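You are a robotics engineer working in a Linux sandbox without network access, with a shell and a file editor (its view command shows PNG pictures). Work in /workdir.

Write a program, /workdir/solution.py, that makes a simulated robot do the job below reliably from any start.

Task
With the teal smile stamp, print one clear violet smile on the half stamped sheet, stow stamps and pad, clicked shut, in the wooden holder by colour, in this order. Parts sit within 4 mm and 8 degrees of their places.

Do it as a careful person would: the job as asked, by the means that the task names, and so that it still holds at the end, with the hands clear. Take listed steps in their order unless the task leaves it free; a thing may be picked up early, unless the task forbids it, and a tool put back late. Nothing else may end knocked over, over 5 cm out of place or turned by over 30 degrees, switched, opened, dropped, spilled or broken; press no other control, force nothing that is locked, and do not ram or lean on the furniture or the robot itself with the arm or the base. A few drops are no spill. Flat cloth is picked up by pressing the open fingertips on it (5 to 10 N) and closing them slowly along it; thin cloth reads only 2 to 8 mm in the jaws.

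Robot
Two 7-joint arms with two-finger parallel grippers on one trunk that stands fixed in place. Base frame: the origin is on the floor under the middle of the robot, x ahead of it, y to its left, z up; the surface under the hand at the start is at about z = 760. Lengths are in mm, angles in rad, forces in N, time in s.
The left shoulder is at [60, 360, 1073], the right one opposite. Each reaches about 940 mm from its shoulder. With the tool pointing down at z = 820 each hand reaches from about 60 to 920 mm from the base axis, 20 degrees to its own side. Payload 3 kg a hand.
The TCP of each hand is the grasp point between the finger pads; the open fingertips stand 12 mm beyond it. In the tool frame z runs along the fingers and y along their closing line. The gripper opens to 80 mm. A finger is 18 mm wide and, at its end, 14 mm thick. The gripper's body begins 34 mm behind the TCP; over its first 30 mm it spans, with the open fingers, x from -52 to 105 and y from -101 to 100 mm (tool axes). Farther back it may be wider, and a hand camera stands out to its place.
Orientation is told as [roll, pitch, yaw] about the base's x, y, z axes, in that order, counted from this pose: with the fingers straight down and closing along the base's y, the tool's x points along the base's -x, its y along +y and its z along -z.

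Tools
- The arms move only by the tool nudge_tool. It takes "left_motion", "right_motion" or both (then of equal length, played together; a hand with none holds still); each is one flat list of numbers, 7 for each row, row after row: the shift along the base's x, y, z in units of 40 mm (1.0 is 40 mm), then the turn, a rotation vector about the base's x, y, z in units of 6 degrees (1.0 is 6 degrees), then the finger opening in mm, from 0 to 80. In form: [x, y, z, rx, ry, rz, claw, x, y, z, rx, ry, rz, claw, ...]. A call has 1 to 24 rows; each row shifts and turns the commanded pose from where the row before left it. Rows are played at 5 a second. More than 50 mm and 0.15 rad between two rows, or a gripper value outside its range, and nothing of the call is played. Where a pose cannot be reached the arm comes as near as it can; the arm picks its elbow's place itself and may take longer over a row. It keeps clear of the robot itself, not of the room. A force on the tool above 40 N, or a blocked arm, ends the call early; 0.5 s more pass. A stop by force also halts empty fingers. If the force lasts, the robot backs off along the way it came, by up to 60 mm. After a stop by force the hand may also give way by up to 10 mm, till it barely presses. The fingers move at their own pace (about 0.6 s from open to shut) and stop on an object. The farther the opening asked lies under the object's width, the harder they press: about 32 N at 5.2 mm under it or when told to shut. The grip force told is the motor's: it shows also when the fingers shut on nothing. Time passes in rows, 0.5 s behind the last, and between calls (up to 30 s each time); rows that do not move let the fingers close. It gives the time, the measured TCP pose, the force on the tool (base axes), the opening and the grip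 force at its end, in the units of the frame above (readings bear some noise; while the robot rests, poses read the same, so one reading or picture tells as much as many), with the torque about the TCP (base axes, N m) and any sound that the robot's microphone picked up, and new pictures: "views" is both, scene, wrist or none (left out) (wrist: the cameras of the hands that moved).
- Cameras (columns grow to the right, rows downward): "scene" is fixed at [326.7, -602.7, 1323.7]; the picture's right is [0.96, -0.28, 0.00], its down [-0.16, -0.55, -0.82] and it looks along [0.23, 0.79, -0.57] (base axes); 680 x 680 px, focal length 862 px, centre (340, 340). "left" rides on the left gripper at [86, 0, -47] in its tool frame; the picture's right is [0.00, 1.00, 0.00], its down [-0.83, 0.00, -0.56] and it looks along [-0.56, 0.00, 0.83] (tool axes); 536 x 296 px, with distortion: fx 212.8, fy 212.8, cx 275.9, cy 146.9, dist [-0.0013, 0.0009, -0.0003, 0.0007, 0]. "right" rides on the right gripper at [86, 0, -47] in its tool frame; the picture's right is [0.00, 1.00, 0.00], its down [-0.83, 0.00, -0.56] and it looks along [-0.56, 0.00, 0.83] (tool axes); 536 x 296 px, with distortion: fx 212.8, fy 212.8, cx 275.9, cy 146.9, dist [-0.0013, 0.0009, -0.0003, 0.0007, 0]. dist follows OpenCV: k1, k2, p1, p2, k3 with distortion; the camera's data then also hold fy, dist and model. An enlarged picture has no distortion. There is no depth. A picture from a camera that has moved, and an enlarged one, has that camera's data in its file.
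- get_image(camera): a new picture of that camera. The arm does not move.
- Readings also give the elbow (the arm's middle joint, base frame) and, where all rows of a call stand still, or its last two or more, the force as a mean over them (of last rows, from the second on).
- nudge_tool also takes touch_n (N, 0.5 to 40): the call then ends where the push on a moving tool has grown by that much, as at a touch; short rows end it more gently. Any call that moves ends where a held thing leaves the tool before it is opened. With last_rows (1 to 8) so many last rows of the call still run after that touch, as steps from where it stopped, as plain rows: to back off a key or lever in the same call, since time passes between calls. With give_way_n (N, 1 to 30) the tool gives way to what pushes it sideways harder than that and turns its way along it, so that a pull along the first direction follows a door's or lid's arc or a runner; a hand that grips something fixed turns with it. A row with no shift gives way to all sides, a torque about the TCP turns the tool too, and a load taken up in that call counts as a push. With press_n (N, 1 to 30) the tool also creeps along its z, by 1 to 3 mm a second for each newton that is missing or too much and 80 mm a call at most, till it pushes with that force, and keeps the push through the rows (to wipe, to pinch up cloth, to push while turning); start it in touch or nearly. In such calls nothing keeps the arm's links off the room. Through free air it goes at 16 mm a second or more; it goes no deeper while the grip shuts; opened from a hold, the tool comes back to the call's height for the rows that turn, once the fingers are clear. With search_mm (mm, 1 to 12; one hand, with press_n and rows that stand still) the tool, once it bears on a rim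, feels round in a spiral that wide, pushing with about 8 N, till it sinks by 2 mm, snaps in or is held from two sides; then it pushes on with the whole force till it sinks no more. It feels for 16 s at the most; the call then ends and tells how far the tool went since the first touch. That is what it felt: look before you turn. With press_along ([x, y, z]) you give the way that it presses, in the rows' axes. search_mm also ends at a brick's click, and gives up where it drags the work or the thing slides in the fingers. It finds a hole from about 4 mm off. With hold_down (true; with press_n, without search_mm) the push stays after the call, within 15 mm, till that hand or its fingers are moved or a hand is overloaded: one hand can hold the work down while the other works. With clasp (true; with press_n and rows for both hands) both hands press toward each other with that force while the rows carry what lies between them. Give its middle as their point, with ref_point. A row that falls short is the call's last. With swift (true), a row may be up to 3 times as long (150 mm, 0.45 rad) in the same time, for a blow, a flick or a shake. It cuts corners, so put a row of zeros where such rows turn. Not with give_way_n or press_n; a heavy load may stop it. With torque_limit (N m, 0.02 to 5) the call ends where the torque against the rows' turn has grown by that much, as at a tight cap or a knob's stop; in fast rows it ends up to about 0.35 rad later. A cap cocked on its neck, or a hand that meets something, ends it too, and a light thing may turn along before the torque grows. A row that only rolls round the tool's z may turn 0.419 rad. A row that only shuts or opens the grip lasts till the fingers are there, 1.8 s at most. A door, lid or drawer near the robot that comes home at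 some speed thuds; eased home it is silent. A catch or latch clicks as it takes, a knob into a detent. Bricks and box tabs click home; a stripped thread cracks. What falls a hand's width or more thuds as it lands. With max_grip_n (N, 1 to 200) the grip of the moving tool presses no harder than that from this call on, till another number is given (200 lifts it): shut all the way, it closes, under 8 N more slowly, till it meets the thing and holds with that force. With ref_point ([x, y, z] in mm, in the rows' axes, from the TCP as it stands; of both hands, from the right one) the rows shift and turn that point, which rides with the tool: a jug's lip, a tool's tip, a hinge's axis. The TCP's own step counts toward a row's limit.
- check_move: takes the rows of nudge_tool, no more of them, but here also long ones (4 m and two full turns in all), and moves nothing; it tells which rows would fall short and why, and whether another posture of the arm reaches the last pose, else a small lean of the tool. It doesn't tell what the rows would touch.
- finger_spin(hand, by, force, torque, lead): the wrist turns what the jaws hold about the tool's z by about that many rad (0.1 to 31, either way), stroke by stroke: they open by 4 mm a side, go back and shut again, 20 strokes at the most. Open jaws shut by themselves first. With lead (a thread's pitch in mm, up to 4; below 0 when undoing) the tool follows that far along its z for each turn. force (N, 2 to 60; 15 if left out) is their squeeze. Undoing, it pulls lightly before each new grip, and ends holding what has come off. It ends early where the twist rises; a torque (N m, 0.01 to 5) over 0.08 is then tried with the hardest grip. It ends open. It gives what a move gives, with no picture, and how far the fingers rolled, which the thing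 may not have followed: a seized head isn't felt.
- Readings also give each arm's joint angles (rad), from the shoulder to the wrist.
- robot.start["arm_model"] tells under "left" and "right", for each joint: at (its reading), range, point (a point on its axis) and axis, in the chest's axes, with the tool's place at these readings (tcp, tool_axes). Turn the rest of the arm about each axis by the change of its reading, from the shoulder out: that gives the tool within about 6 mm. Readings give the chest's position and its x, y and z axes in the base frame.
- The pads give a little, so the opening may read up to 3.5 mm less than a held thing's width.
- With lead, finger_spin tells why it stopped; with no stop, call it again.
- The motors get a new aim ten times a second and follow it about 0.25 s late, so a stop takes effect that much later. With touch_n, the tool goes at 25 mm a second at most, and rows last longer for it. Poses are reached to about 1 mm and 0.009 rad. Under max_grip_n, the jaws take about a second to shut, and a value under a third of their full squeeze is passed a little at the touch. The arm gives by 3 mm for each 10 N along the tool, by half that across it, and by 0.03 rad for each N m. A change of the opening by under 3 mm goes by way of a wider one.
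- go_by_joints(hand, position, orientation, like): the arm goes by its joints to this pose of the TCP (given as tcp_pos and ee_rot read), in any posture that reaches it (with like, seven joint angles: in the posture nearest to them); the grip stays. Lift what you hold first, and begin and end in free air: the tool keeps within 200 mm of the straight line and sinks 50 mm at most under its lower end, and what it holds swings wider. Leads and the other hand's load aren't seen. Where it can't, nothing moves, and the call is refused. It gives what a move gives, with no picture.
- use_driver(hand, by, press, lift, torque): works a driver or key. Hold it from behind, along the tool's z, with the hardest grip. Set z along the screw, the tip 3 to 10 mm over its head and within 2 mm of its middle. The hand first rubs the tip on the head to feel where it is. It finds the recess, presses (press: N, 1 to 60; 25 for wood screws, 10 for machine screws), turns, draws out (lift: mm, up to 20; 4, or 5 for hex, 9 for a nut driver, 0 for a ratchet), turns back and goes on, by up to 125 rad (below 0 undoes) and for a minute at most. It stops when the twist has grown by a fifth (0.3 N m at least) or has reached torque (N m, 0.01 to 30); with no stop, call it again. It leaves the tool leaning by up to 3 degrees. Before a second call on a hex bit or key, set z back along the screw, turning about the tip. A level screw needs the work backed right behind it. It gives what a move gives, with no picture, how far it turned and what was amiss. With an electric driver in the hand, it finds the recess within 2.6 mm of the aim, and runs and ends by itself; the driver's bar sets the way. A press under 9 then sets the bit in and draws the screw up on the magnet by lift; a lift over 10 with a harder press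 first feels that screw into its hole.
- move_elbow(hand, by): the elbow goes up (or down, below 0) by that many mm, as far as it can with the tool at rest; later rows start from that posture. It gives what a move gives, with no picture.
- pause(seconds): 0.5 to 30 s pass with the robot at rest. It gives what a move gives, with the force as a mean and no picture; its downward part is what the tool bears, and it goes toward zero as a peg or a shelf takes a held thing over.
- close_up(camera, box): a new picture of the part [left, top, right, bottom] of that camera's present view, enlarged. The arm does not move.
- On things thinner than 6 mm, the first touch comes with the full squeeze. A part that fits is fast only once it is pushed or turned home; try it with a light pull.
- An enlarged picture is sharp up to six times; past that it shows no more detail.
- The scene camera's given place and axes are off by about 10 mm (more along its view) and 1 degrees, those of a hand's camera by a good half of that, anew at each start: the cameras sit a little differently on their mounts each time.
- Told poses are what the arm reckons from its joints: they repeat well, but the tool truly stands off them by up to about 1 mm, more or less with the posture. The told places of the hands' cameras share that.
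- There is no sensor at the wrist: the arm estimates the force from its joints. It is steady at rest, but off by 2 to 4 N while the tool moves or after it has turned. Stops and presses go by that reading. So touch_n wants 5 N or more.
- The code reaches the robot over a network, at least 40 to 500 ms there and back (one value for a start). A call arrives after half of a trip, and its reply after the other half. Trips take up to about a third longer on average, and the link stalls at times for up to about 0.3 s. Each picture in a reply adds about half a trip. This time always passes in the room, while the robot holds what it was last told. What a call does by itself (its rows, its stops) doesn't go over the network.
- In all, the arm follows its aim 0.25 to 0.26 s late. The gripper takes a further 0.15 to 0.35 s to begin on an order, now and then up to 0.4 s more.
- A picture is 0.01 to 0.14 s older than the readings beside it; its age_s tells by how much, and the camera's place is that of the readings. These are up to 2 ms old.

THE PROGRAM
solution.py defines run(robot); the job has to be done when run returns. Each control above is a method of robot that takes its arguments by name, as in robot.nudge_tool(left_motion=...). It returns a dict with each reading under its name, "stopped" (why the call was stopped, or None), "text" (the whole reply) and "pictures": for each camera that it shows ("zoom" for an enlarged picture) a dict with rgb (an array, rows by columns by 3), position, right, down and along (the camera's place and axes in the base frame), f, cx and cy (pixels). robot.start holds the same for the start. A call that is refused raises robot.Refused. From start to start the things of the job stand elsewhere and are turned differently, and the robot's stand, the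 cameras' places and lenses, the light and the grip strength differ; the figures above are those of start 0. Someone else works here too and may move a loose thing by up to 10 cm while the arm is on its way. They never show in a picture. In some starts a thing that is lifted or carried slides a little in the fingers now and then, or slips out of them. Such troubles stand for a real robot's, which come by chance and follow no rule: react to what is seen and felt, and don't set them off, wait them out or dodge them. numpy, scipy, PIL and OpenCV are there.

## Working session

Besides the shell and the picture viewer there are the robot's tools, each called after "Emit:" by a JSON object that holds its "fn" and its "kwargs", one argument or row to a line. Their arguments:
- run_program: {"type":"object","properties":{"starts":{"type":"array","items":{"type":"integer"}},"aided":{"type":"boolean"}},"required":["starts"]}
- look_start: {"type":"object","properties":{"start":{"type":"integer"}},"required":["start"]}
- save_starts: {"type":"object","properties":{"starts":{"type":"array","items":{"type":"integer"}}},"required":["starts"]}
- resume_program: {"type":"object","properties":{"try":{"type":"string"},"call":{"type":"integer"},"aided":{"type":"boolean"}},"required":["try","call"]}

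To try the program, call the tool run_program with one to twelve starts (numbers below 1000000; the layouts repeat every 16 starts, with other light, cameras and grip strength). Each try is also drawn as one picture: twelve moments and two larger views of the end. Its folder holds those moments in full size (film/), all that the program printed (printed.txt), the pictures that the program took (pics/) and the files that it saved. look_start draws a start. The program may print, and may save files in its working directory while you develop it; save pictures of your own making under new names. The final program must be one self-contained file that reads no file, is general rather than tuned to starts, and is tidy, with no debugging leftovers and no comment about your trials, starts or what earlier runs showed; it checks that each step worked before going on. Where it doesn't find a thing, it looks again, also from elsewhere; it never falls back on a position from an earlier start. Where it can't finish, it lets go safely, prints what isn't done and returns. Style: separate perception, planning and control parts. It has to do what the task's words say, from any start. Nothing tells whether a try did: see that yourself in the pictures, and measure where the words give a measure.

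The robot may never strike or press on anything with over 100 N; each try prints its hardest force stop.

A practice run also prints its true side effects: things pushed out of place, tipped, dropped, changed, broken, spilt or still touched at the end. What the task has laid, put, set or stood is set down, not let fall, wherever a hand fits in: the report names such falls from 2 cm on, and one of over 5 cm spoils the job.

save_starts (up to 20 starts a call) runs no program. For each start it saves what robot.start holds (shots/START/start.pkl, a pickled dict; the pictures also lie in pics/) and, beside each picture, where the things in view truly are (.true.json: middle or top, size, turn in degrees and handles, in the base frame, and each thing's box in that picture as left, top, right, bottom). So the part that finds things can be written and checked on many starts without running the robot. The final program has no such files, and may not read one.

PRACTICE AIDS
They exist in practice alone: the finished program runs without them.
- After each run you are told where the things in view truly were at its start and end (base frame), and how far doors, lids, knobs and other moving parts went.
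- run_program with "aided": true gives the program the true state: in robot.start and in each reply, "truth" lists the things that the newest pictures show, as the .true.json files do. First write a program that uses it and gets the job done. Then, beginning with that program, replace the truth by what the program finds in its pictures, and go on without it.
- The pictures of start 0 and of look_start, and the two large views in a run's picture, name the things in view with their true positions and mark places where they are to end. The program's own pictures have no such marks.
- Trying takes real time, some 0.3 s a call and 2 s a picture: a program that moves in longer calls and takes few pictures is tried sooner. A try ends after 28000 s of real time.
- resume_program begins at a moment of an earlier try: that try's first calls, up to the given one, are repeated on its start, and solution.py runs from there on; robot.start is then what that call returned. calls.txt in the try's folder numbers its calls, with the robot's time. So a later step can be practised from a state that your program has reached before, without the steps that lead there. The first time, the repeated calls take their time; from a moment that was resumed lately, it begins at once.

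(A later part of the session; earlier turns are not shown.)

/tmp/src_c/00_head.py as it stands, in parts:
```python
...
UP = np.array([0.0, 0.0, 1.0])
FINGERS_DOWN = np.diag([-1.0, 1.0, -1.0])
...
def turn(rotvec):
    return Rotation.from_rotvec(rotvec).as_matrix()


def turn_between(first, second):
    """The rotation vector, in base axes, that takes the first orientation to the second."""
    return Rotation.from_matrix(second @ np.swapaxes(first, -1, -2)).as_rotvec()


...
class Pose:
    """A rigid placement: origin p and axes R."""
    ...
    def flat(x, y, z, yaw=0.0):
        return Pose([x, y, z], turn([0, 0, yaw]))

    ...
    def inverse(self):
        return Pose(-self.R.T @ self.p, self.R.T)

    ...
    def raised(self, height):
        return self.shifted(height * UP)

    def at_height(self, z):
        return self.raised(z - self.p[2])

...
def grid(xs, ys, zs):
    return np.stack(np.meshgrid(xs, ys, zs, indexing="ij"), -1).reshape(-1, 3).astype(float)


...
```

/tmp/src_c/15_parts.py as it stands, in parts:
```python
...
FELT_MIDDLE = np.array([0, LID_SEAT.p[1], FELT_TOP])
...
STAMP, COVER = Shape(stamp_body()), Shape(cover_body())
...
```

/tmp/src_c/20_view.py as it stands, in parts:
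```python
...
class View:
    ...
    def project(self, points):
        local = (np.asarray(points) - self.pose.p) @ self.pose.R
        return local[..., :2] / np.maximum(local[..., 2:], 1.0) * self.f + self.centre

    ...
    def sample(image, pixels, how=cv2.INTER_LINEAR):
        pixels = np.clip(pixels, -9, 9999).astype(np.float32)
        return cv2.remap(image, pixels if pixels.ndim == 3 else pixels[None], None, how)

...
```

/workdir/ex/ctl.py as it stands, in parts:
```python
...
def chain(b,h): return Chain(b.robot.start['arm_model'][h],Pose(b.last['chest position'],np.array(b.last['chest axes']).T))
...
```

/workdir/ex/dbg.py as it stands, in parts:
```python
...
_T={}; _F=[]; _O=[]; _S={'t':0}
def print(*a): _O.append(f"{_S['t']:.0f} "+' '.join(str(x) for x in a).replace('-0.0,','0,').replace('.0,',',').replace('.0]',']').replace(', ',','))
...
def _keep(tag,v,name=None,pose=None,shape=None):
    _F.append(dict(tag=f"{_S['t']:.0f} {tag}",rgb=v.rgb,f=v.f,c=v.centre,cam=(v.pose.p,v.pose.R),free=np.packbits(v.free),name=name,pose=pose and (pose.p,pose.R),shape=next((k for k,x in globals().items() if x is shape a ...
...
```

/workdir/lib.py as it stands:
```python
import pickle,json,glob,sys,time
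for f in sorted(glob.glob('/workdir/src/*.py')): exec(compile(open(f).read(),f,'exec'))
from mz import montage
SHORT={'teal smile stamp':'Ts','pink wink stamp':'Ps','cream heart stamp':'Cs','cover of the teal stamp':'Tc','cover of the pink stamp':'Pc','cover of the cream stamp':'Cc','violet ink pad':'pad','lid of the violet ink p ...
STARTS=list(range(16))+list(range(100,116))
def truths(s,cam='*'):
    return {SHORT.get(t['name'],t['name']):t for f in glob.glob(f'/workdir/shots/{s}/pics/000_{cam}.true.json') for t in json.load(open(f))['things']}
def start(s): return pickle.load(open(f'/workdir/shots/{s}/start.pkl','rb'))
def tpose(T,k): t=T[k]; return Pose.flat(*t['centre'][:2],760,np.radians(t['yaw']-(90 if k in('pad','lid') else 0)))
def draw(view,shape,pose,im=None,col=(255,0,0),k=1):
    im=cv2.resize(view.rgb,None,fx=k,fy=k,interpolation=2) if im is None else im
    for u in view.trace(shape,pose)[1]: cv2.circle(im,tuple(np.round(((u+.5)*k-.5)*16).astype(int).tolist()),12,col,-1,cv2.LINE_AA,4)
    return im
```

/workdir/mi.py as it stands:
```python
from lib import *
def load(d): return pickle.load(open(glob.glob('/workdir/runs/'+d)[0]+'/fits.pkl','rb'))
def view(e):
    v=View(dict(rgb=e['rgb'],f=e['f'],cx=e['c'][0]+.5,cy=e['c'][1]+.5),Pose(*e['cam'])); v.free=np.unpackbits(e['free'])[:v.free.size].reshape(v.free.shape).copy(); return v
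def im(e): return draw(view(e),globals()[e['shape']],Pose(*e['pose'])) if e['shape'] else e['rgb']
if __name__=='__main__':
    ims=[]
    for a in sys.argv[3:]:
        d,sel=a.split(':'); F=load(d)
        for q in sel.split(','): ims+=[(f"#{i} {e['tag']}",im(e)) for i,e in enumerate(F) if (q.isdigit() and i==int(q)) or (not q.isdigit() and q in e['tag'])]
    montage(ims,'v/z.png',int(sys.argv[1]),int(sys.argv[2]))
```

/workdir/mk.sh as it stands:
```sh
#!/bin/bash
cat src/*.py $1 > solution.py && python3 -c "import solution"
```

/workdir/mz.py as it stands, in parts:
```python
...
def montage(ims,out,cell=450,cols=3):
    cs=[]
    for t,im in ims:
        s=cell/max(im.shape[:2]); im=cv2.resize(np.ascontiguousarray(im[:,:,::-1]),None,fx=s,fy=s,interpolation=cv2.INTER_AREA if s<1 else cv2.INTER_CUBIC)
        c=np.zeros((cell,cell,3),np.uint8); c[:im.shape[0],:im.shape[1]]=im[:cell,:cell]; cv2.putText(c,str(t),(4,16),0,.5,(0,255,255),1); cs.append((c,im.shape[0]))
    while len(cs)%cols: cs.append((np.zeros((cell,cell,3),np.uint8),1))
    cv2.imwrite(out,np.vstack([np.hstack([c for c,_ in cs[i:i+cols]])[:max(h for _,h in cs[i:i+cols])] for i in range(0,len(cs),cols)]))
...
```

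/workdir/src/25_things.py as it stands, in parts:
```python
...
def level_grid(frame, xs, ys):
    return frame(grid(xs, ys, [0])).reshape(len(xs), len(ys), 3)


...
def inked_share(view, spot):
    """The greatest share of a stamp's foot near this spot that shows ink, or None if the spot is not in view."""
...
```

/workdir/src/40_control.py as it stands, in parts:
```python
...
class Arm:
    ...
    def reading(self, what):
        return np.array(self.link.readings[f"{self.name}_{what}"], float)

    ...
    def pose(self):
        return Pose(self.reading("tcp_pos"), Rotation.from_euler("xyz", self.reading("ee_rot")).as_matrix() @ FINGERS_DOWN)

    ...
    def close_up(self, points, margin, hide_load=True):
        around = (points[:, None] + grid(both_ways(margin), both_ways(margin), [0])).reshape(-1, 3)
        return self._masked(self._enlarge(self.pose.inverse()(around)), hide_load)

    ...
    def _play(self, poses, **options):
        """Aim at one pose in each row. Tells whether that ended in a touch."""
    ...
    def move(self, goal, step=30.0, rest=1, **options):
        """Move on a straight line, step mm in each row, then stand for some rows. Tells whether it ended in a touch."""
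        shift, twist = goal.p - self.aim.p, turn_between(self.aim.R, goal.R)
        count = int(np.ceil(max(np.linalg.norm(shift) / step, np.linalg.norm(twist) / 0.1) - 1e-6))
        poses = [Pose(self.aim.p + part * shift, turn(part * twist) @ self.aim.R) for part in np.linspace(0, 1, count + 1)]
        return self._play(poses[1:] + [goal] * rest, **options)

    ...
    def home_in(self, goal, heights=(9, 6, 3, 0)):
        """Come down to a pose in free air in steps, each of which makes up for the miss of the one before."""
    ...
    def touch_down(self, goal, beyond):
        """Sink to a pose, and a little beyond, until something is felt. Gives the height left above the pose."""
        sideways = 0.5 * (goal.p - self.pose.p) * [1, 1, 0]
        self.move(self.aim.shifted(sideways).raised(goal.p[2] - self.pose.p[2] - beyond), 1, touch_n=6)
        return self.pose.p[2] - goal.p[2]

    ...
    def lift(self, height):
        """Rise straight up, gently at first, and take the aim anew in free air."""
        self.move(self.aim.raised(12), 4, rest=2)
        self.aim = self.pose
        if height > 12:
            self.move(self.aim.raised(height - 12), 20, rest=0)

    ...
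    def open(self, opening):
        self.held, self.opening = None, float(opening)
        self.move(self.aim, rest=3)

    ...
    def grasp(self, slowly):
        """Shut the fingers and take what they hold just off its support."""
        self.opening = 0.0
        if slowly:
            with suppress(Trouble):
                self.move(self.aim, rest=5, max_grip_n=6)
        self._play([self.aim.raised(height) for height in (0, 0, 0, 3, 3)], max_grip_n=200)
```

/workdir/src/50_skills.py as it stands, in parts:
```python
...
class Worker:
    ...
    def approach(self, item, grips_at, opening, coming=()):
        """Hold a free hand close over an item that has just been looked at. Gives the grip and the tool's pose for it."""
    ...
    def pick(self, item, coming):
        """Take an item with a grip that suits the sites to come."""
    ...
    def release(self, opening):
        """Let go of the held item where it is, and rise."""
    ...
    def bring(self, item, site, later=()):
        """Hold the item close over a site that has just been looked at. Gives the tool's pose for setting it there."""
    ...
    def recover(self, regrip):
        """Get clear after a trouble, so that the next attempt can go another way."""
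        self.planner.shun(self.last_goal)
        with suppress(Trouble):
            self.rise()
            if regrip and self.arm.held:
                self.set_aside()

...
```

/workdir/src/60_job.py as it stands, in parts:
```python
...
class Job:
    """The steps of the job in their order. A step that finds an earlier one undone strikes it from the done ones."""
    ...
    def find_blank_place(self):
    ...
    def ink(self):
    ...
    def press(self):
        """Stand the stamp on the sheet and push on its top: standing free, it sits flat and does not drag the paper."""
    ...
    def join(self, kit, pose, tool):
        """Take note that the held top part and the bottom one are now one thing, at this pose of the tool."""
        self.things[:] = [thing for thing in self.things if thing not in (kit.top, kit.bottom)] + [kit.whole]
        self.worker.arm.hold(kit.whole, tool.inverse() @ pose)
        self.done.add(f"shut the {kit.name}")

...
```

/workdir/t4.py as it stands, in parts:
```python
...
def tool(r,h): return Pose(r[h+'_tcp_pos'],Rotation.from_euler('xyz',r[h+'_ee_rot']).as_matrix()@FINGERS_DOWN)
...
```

Emit:
{"fn": "resume_program", "kwargs": {
  "try": "042_start11",
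  "call": 90,
  "aided": true
}}

```text
start 11: the program ran to its end; ended at 106 s after 6 calls; force stops 0; side effects: teal stamp is still touched; picture: runs/048_start11/film.png
truly, at the start (base frame, mm): teal smile stamp middle [751.0, -72.0, 780.0], turned 130.0 degrees; half stamped sheet middle [673.0, -341.0, 760.0], its own corners [[513.0, -255.0, 760.0], [539.0, -464.0, 760.0], [834.0, -427.0, 760.0], [808.0, -219.0, 761.0]], 100% lying open; wooden stamp holder middle [781.0, 81.0, 774.0], turned 90.0 degrees; violet ink pad middle [571.0, -167.0, 766.0], turned -136.0 degrees; cover of the teal stamp middle [586.0, -60.0, 763.0], turned -38.0 degrees; cover of the pink stamp middle [550.0, 147.0, 763.0], turned 96.0 degrees; cover of the cream stamp middle [585.0, 19.0, 763.0], turned -99.0 degrees; lid of the violet ink pad middle [745.0, -166.0, 766.0], turned 70.0 degrees; pink wink stamp middle [665.0, -85.0, 780.0], turned 13.0 degrees; cream heart stamp middle [875.0, -75.0, 780.0], turned -78.0 degrees
truly, at the end (base frame, mm): teal smile stamp middle [570.0, -343.0, 840.0], turned 84.0 degrees; half stamped sheet middle [673.0, -341.0, 760.0], its own corners [[513.0, -255.0, 760.0], [539.0, -464.0, 760.0], [834.0, -427.0, 760.0], [808.0, -219.0, 761.0]], 100% lying open; wooden stamp holder middle [781.0, 81.0, 774.0], turned 90.0 degrees; violet ink pad middle [571.0, -167.0, 766.0], turned -136.0 degrees; cover of the teal stamp middle [586.0, -60.0, 763.0], turned -38.0 degrees; cover of the pink stamp middle [550.0, 147.0, 763.0], turned 96.0 degrees; cover of the cream stamp middle [585.0, 19.0, 763.0], turned -99.0 degrees; lid of the violet ink pad middle [745.0, -166.0, 766.0], turned 70.0 degrees;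 pink wink stamp middle [665.0, -85.0, 780.0], turned 13.0 degrees; cream heart stamp middle [875.0, -75.0, 780.0], turned -78.0 degrees
[([570.0, -343.0, 780.0], 0, None), ([673.0, -341.0, 760.0], None, [[513.0, -255.0, 760.0], [539.0, -464.0, 760.0], [834.0, -427.0, 760.0], [808.0, -219.0, 761.0]])]
[570.9, -341.8, 822.7] [0.001, 0.009, 0.0] [-0.7, 0.7, -0.7]
[570.8, -342.0, 823.6] [0.4, -1.5, 0.5] 36.0
[570.5, -342.0, 791.3] [-1.8, -1.4, 1.4] 36.0
[570.5, -342.0, 791.3] [-1.9, -1.2, 1.0] 17.9
[570.8, -342.4, 851.0] [-1.7, 0.6, -0.7] 17.9
```

View /workdir/runs/048_start11/z.png

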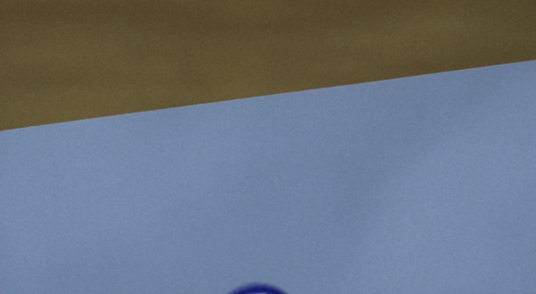

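```bash
cd /workdir; cat > ex/e24.py <<'EOF'

RAMPS=dict(F=[0,.5,1,1,1,.4,-.3],S=[0,0,.2,.4,.6,.8,1,1,1,.75,.5,.25,0,-.3],V=[0,0,.2,.4,.6,.8,1,1,1,-2])
def _dab(self,level,force,f,ramp,tp=0.001):
    touching = self.aim.raised(level - self.pose.p[2])
    way, tip = -UP - self._outward * f, tp * np.cross(UP, self._outward)
    depths = self.GIVE_PER_NEWTON * force * np.array(RAMPS[ramp])
    self._play([Pose(touching.p + (depth * way if depth>-2 else -depth*UP), turn(max(depth,-1.3) * tip) @ touching.R) for depth in depths] + [touching.raised(12)])
PLAN=[(f,r) for r in 'FS' for f in (0,.11,.22,.33,.44,.55)]
def _run(robot):
    job=Job(robot); w=job.worker; job.find_blank_place(); st=job.stamp; st.grips=st.grips[:1]
    job.spots=job.sheet.pose([[-105.,0,0]])
    job.ink(); arm=w.arm; tool,_=w.bring(st,job.print_site); RT=tool.R; G=arm.grip; R=[]; S=job.sheet.pose
    order=np.random.default_rng().permutation(len(PLAN))
    for k,xy in zip(order,grid([-124,-96],np.linspace(-72,72,6),[0])):
        mode=PLAN[k]
        try:
            t=Pose(S(xy)-RT@G.p,RT)
            arm.move(t.raised(30),45,rest=0); arm.home_in(t.raised(2),(10,5,0)); p=(arm.pose@G).p.copy(); arm.open(36); arm.lift(50); arm.open(0)
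            top=Pose([*p[:2],760+STAMP.height+12.3],RT); arm.home_in(top.raised(2.5),(12,8,5,2.5,0)); _dab(arm,top.p[2],9,*mode)
            arm.open(36); arm.home_in(t,(8,4,0)); arm.grasp(False); arm.lift(60); R.append((mode,p))
            if not 16<arm.width<21: print('lost',arm.width); break
            _keep('test',arm.close_up(np.array([[*p[:2],760]]),20)); _F[-1].update(mode=mode,spot=np.array([*p[:2],760]),out=arm._outward,reach=np.linalg.norm((p-arm.chain.shoulder)[:2]))
            t=Pose(job.pad.pose(FELT_MIDDLE)-RT@G.p,RT); arm.move(t.raised(20),45,rest=0); arm.home_in(t.raised(4),(3,0)); arm.touch_down(t,5); arm.press(11,rows=8); arm.lift(25)
        except Trouble as e: print(e); break
EOF
./mk.sh "ex/dbg.py ex/e24.py"; cat > t33.py <<'EOF'
from mi import *
rows=[]
for dd in sorted(glob.glob('runs/'+sys.argv[1])):
    F=[e for e in pickle.load(open(dd+'/fits.pkl','rb')) if 'mode' in e]; ims=[]
    for e in sorted(F,key=lambda e:e['mode'][::-1]):
        v=view(e); st=np.arange(-13,13,.2); cells=level_grid(Pose.flat(*e['spot'],np.arctan2(e['out'][1],e['out'][0])),-st,-st)
        im_=v.sample(v.rgb,v.project(cells),cv2.INTER_CUBIC); im_=np.clip(im_*(200/max(np.median(im_),1)),0,255).astype(np.uint8)
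        ims.append((' '.join(map(str,e['mode'])),im_))
    print(dd,round(F[0]['reach']),' '.join('%s:%.2f'%(''.join(map(str,e['mode'])),inked_share(view(e),e['spot']) or 0) for e in sorted(F,key=lambda e:e['mode'][::-1])))
    rows+=ims+[('',0*im_)]*(12-len(ims))
montage(rows,'v/z.png',130,12)
EOF
```

```text
(no output)
```

Emit:
{"fn": "run_program", "kwargs": {
  "starts": [11,0,3,1],
  "aided": true
}}

```text
start 11: the program ran to its end; ended at 626 s after 436 calls; force stops 0; side effects: teal stamp is still touched; picture: runs/049_start11/film.png
truly, at the start (base frame, mm): teal smile stamp middle [751.0, -72.0, 780.0], turned 130.0 degrees; half stamped sheet middle [673.0, -341.0, 760.0], its own corners [[513.0, -255.0, 760.0], [539.0, -464.0, 760.0], [834.0, -427.0, 760.0], [808.0, -219.0, 761.0]], 100% lying open; wooden stamp holder middle [781.0, 81.0, 774.0], turned 90.0 degrees; violet ink pad middle [571.0, -167.0, 766.0], turned -136.0 degrees; cover of the teal stamp middle [586.0, -60.0, 763.0], turned -38.0 degrees; cover of the pink stamp middle [550.0, 147.0, 763.0], turned 96.0 degrees; cover of the cream stamp middle [585.0, 19.0, 763.0], turned -99.0 degrees; lid of the violet ink pad middle [745.0, -166.0, 766.0], turned 70.0 degrees; pink wink stamp middle [665.0, -85.0, 780.0], turned 13.0 degrees; cream heart stamp middle [875.0, -75.0, 780.0], turned -78.0 degrees
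truly, at the end (base frame, mm): teal smile stamp middle [569.0, -169.0, 816.0], turned 78.0 degrees; half stamped sheet middle [672.0, -334.0, 760.0], its own corners [[518.0, -237.0, 760.0], [529.0, -447.0, 760.0], [826.0, -431.0, 760.0], [815.0, -222.0, 761.0]], 100% lying open; wooden stamp holder middle [781.0, 81.0, 774.0], turned 90.0 degrees; violet ink pad middle [566.0, -166.0, 766.0], turned -136.0 degrees; cover of the teal stamp middle [586.0, -60.0, 763.0], turned -38.0 degrees; cover of the pink stamp middle [550.0, 147.0, 763.0], turned 96.0 degrees; cover of the cream stamp middle [585.0, 19.0, 763.0], turned -99.0 degrees; lid of the violet ink pad middle [745.0, -166.0, 766.0], turned 70.0 degrees; pink wink stamp middle [665.0, -85.0, 780.0], turned 13.0 degrees; cream heart stamp middle [875.0, -75.0, 780.0], turned -78.0 degrees
50 SLID #20 False ([-0.6,0,2.5],[0,0,-0]) | 626 cpu 15

start 0: the program ran to its end; ended at 116 s after 104 calls; force stops 1, the hardest at 40 N; side effects: teal stamp is still touched; picture: runs/049_start0/film.png
truly, at the start (base frame, mm): teal smile stamp middle [705.0, 24.0, 780.0], turned -113.0 degrees; half stamped sheet middle [623.0, -241.0, 760.0], its own corners [[463.0, -155.0, 760.0], [489.0, -364.0, 760.0], [784.0, -327.0, 760.0], [758.0, -119.0, 761.0]], 100% lying open; wooden stamp holder middle [682.0, 191.0, 774.0], turned -112.0 degrees; violet ink pad middle [518.0, -92.0, 766.0], turned 100.0 degrees; cover of the teal stamp middle [518.0, 15.0, 763.0], turned 7.0 degrees; cover of the pink stamp middle [505.0, 193.0, 763.0], turned 86.0 degrees; cover of the cream stamp middle [545.0, 95.0, 763.0], turned 87.0 degrees; lid of the violet ink pad middle [692.0, -47.0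, 766.0], turned -102.0 degrees; pink wink stamp middle [603.0, 53.0, 780.0], turned 87.0 degrees; cream heart stamp middle [776.0, 46.0, 780.0], turned -21.0 degrees
truly, at the end (base frame, mm): teal smile stamp middle [510.0, -301.0, 780.0], turned -139.0 degrees; half stamped sheet middle [623.0, -241.0, 760.0], its own corners [[463.0, -155.0, 760.0], [489.0, -364.0, 760.0], [784.0, -327.0, 760.0], [758.0, -119.0, 761.0]], 100% lying open; wooden stamp holder middle [682.0, 191.0, 774.0], turned -112.0 degrees; violet ink pad middle [517.0, -93.0, 766.0], turned 100.0 degrees; cover of the teal stamp middle [518.0, 15.0, 763.0], turned 7.0 degrees; cover of the pink stamp middle [505.0, 193.0, 763.0], turned 86.0 degrees; cover of the cream stamp middle [545.0, 95.0, 763.0], turned 87.0 degrees; lid of the violet ink pad middle [692.0, -47.0, 766.0], turned -102.0 degrees; pink wink stamp middle [603.0, 53.0, 780.0], turned 87.0 degrees; cream heart stamp middle [776.0, 46.0, 780.0], turned -21.0 degrees
115 !! STOP nudge_tool stopped in row 3 (right hand): the force on the tool passed its limit at 40 N (the readings are from after the stop); the comma | 116 the right arm was stopped: stopped in row 3 (right hand): the force on the tool passed its limit at 40 N (the readings are from after the stop); t | 116 cpu 8

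start 3: the program ran to its end; ended at 201 s after 156 calls; force stops 0; side effects: none; picture: runs/049_start3/film.png
truly, at the start (base frame, mm): teal smile stamp middle [805.0, -163.0, 780.0], turned -71.0 degrees; half stamped sheet middle [673.0, -441.0, 760.0], its own corners [[513.0, -355.0, 760.0], [539.0, -564.0, 760.0], [834.0, -527.0, 760.0], [808.0, -319.0, 761.0]], 100% lying open; wooden stamp holder middle [736.0, 10.0, 774.0], turned -144.0 degrees; violet ink pad middle [636.0, -260.0, 766.0], turned -93.0 degrees; cover of the teal stamp middle [576.0, -155.0, 763.0], turned -36.0 degrees; cover of the pink stamp middle [553.0, 55.0, 763.0], turned -162.0 degrees; cover of the cream stamp middle [597.0, -83.0, 763.0], turned -71.0 degrees; lid of the violet ink pad middle [809.0, -253.0, 766.0], turned -95.0 degrees; pink wink stamp middle [647.0, -172.0, 780.0], turned 13.0 degrees; cream heart stamp middle [893.0, -95.0, 780.0], turned 53.0 degrees
truly, at the end (base frame, mm): teal smile stamp middle [570.0, -432.0, 780.0], turned -97.0 degrees; half stamped sheet middle [673.0, -441.0, 760.0], its own corners [[513.0, -355.0, 760.0], [539.0, -564.0, 760.0], [834.0, -527.0, 760.0], [808.0, -319.0, 761.0]], 100% lying open; wooden stamp holder middle [736.0, 10.0, 774.0], turned -144.0 degrees; violet ink pad middle [636.0, -260.0, 766.0], turned -93.0 degrees; cover of the teal stamp middle [576.0, -155.0, 763.0], turned -36.0 degrees; cover of the pink stamp middle [553.0, 55.0, 763.0], turned -162.0 degrees; cover of the cream stamp middle [597.0, -83.0, 763.0], turned -71.0 degrees; lid of the violet ink pad middle [809.0, -253.0, 766.0], turned -95.0 degrees; pink wink stamp middle [647.0, -172.0, 780.0], turned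 13.0 degrees; cream heart stamp middle [893.0, -95.0, 780.0], turned 53.0 degrees
65 SLID #24 True ([0.1,0,10.6],[0,0,-0]) | 70 aside teal stamp [575.2,-624.9,760] [0,0,-36] | 103 SLID #31 True ([0,0,0],[0,0,0]) | 200 !! STOP nudge_tool stopped in row 2 (right hand): the held thing left the tool; the commanded pose is now the measured one | 201 the right hand met something on its way down | 201 cpu 14

start 1: the program ran to its end; ended at 596 s after 429 calls; force stops 0; side effects: teal stamp is still touched; picture: runs/049_start1/film.png
truly, at the start (base frame, mm): teal smile stamp middle [789.0, -122.0, 780.0], turned -82.0 degrees; half stamped sheet middle [723.0, -391.0, 760.0], its own corners [[563.0, -305.0, 760.0], [589.0, -514.0, 760.0], [884.0, -477.0, 760.0], [858.0, -269.0, 761.0]], 100% lying open; wooden stamp holder middle [762.0, 31.0, 774.0], turned -88.0 degrees; violet ink pad middle [658.0, -233.0, 766.0], turned -78.0 degrees; cover of the teal stamp middle [657.0, -111.0, 763.0], turned -172.0 degrees; cover of the pink stamp middle [630.0, -20.0, 763.0], turned 22.0 degrees; cover of the cream stamp middle [596.0, -127.0, 763.0], turned 77.0 degrees; lid of the violet ink pad middle [798.0, -207.0, 766.0], turned -108.0 degrees; pink wink stamp middle [705.0, -128.0, 780.0], turned 40.0 degrees; cream heart stamp middle [889.0, -113.0, 780.0], turned 9.0 degrees
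truly, at the end (base frame, mm): teal smile stamp middle [658.0, -235.0, 816.0], turned -116.0 degrees; half stamped sheet middle [723.0, -391.0, 760.0], its own corners [[563.0, -305.0, 760.0], [589.0, -514.0, 760.0], [884.0, -477.0, 760.0], [858.0, -269.0, 761.0]], 100% lying open; wooden stamp holder middle [762.0, 31.0, 774.0], turned -88.0 degrees; violet ink pad middle [658.0, -233.0, 766.0], turned -78.0 degrees; cover of the teal stamp middle [657.0, -111.0, 763.0], turned -172.0 degrees; cover of the pink stamp middle [630.0, -20.0, 763.0], turned 22.0 degrees; cover of the cream stamp middle [596.0, -127.0, 763.0], turned 77.0 degrees; lid of the violet ink pad middle [798.0, -207.0, 766.0], turned -108.0 degrees; pink wink stamp middle [705.0, -128.0, 780.0], turned 40.0 degrees; cream heart stamp middle [889.0, -113.0, 780.0], turned 9.0 degrees
596 cpu 7
```

```bash
cd /workdir; python3 t33.py '049_*'
```

```text
runs/049_start0 454 0.33S:0.51
runs/049_start1 565 0F:0.47 0.11F:0.37 0.22F:0.37 0.33F:0.37 0.44F:0.38 0.55F:0.38 0S:0.38 0.11S:0.37 0.22S:0.37 0.33S:0.47 0.44S:0.37 0.55S:0.37
runs/049_start11 506 0F:0.37 0.11F:0.91 0.22F:0.37 0.33F:0.38 0.44F:0.37 0.55F:0.37 0S:0.38 0.11S:0.37 0.22S:0.91 0.33S:0.37 0.44S:0.51 0.55S:0.38
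runs/049_start3 530 0.55F:0.37 0S:0.48
```

View /workdir/v/z.png

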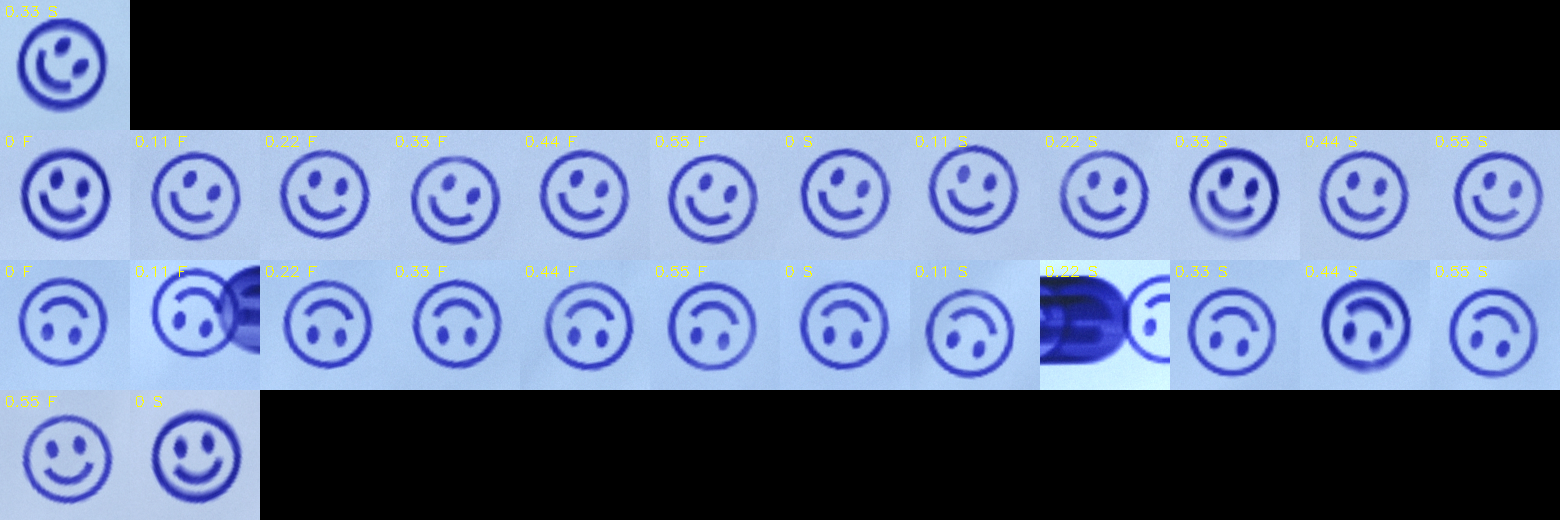

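```bash
cd /workdir; cat ex/e20.py | cut -c1-260; cat ex/p.py | cut -c1-400; ls runs | cut -d_ -f1 | uniq -c | tr '\n' ' '
```

```text
def _sheet():
    t=_T['sheet']; c=np.array(t['own_corners'],float); a=(c[2]+c[3]-c[0]-c[1]); b=c[0]+c[3]-c[1]-c[2]; a=a*297+np.array([b[1],-b[0],0])*210; return Pose.flat(*c.mean(0)[:2],760,np.arctan2(a[1],a[0])),c
def _lean(arm): return np.round(np.degrees(np.cross(UP,(arm.pose@arm.grip).R[:,2]))[:2],1).tolist()
def _regrip(arm,z):
    arm.opening=arm.width+7; arm.move(arm.aim,rest=2); arm.move(arm.aim.raised(z-(arm.pose@arm.grip).p[2])); arm.shut(); at=arm.pose@arm.grip; arm.grip=arm.pose.inverse()@Pose.flat(*at.p[:2],z,at.yaw)
def _up(arm): arm.move(arm.aim.raised(30),18,rest=2); arm.aim=arm.pose
def _level(arm,goal):
    shift,twist=np.zeros(3),np.zeros(3)
    for n,h in enumerate([10,6,3,0]+[7,3,0]*1):
        arm.move(Pose(goal.p+h*UP+shift,turn(twist)@goal.R),5); e=turn_between(arm.pose.R,goal.R)
        if h==0 and np.linalg.norm(e[:2])<0.004: break
        if h!=7: shift+=0.5*(goal.p+h*UP-arm.pose.p); twist+=0.5*e
    return n
def _rows(arm,rows,**k): arm._after_move(arm.link.call('nudge_tool',**{arm.name+'_motion':[float(v) for s,t in rows for v in (*s/40,*np.degrees(t)/6,0)]},**k),False)
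def _run(robot):
    job=Job(robot); w=job.worker; job.things.remove(job.stamps['cream']); job.look_around(); st=job.stamps['teal']; st.grips=st.grips[:1]; w.check_grip=lambda: True
    v=w.planner.visit; w.planner.visit=lambda a,*k: v(a,*k) if a=='right' else None
    job.spots=np.array([[-90.,0,0]]); arm=w.arm; Z=np.zeros(3); g=np.random.default_rng(1); R=[]
    w.pick(st,[job.ink_site]); tool,_=w.bring(st,job.ink_site); RT=tool.R; X,Y=RT[:,0],RT[:,1]; H=31.; arm.held=None
    def T(h,roll=0): return Pose(p+h*UP,turn(np.radians(roll)*X)@RT)
    def rows(S,**k): arm.link.call('nudge_tool',right_motion=[float(v) for s in S for v in (*s/40,0,0,0,arm.opening)],**k)
    for i,(x,y,mode,roll) in enumerate(PLAN):
      try:
        p=np.r_[_T['pad']['centre'][:2],772.]; way=-UP-.33*unit((p-arm.chain.shoulder)*[1,1,0])
        arm.move(T(H+12),45,rest=0); arm.home_in(T(H+2),(4,0)); rows([3*way]*2+[Z]+[-3*way]*2); arm.move(arm.aim.raised(20),20,rest=0)
        S=_sheet()[0]; a=np.array([x,y,0.]); p=S(a); way=-UP-.33*unit((p-arm.chain.shoulder)*[1,1,0]); mv=lambda: np.round(_sheet()[0](a)-p).astype(int)[:2].tolist()
        arm.move(T(H+22),45,rest=0); arm.home_in(T(H+1.8,roll),(8,4,0)); L=f"{mv()}"
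        arm.open(36); L+=f" put{mv()} off{np.round(_T['teal stamp']['centre']-p)[:2].tolist()}"
        h=52.1
        if mode[0]!='-':
            arm.move(T(60,roll)); arm.opening=0.; arm.move(arm.aim,rest=3); arm.home_in(T(h+2,roll),(4,2,0)); L+=f" {np.round(np.degrees(turn_between(RT,arm.pose.R))[:2],1).tolist()}"
            rows([Z]*5,press_n=mode[0],press_along=unit(way).tolist())
            L+=f"{np.round(np.degrees(turn_between(RT,arm.pose.R))[:2],1).tolist()} F{arm.reading('ft_force').round().tolist()} d{np.round(arm.pose.p-T(h).p,1).tolist()} t{_T['teal stamp']['tilt']}"
            rows([-3*way,-3*way,5*UP,Z]); arm.aim=arm.pose; L+=f" push{mv()}"; arm.open(36)
        arm.home_in(T(H).shifted(Y*g.uniform(-1.5,1.5)),(8,4,0)); arm.opening=0.
        if mode[1]=='hard': rows([Z]*3+[10*UP,15*UP,Z,Z])
        else: rows([Z]*3,max_grip_n=3); L+=f" w{arm.width} {arm.reading('gripper_force')}"; rows([5*UP,10*UP]); rows([Z]*3,max_grip_n=200)
        arm.aim=arm.pose
        print('   dab',mode,roll,(L+f" take{mv()}").replace(', ',',').replace('.0',''),arm.width); R.append((a[:2],a[:2],mode))
        if _T['sheet']['top_z']>765 or arm.width<12: print('stuck'); break
      except Trouble as t: print(t); break
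    arm.held=st; arm.held_width=0
    w.view_from_above(_sheet()[0]([-110,0,0]),280,np.pi); S=_sheet()[0]
    for y in(-52,52): _keep('smile',arm.close_up(S(grid([-150,-60],[y-55,y+55],[0])),2)); _F[-1].update(R=R,S=(S.p,S.R))
PLAN=[(x,y,m,r) for x,m in zip((-80,-105,-130),[(9,'soft'),('-','hard'),(14,'soft')]) for y,r in zip((-64,-32,0,32,64),(.4,-.4,0,.4,-.4))]
      1 002       1 003       1 004       1 005       1 006       1 007       1 008       3 009       1 011       1 012       5 013       1 014       1 015       1 016       7 017       1 018       1 019       1 020       1 021       3 022       2 023       1 024       4 025       2 026       3 027       2 028       2 029       2 030       3 031       4 032       3 033       3 034       3 035       2 036       2 037       2 038       2 039       2 040       2 041       8 042       4 043       3 044       4 045       8 046       1 047       1 048       4 049 
```

```bash
cd /workdir; cat > ex/e25.py <<'EOF'

def _sheet():
    t=_T['sheet']; c=np.array(t['own_corners'],float); a=(c[2]+c[3]-c[0]-c[1]); b=c[0]+c[3]-c[1]-c[2]; a=a*297+np.array([b[1],-b[0],0])*210; return Pose.flat(*c.mean(0)[:2],760,np.arctan2(a[1],a[0]))
def _dab(self,level,force,hold):
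    touching = self.aim.raised(level - self.pose.p[2]); p0=self.pose
    way, tip = -UP - self._outward /3, 0.001 * np.cross(UP, self._outward)
    P=lambda r:[Pose(touching.p + depth * way, turn(depth * tip) @ touching.R) for depth in self.GIVE_PER_NEWTON * force * np.array(r)]
    if hold>5:
        self._play(P([0,.5]+[1]*hold)); print('   at',np.round(self.pose.p-p0.at_height(level).p,1),np.round(np.degrees(turn_between(p0.R,self.pose.R)),1),self.reading('ft_force'))
        self._play(P([.4,-.3])+[touching.raised(12)])
    else: self._play(P([0,.5]+[1]*hold+[.4,-.3])+[touching.raised(12)])
def _corner(stamp):
    R=FINGERS_DOWN@turn([.07,-.07,0]); return [(0,Pose(STAMP.height*UP-R@[8.5,-8.3,12.3],R).inverse())]
MODES=[('flat',14,9),('corner',14,9)]
def _run(robot):
    job=Job(robot); w=job.worker; job.find_blank_place(); st=job.stamp; st.grips=st.grips[:3]
    v=w.planner.visit; w.planner.visit=lambda a,*k: v(a,*k) if a=='right' else None
    g=np.random.default_rng(); k0=g.integers(len(MODES))
    for k,xy in enumerate(grid([-122,-90],np.linspace(-60,60,3),[0])):
        mode=MODES[(k+k0)%len(MODES)]; xy=xy+[g.uniform(-3,3),g.uniform(-10,10),0]
        try:
            job.spots=_sheet()([xy]); job.ink()
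            tool,_=w.bring(st,job.print_site); arm=w.arm; arm.home_in(tool.raised(2),(10,6,3,0)); w.release(st.opening)
            _,tool=w.approach(st,*((pushing_grips,0) if mode[0]=='flat' else (_corner,16))); p=st.pose.p.copy(); S=_sheet()
            arm.home_in(tool.raised(2.5),(8,5,2.5,0)); _dab(arm,tool.p[2],mode[2],mode[1])
            w.pick(st,[job.ink_site])
            _keep('test',arm.close_up(p[None],30)); _F[-1].update(mode=mode,spot=p,out=arm._outward,reach=np.linalg.norm((p-arm.chain.shoulder)[:2]))
            print('   moved',mode,np.round(_sheet()(xy)-S(xy),1))
        except NotFound: break
        except Trouble as e: print(e); w.recover(False)
        if _S['t']>620: break
EOF
./mk.sh "ex/dbg.py ex/e25.py"; sed -i "s/rows+=ims+\[('',0\*im_)\]\*(12-len(ims))/rows+=ims+[('',0*im_)]*(-len(ims)%6)/; s/    print(dd,round/    F and print(dd,round/" t33.py
```

```text
(no output)
```

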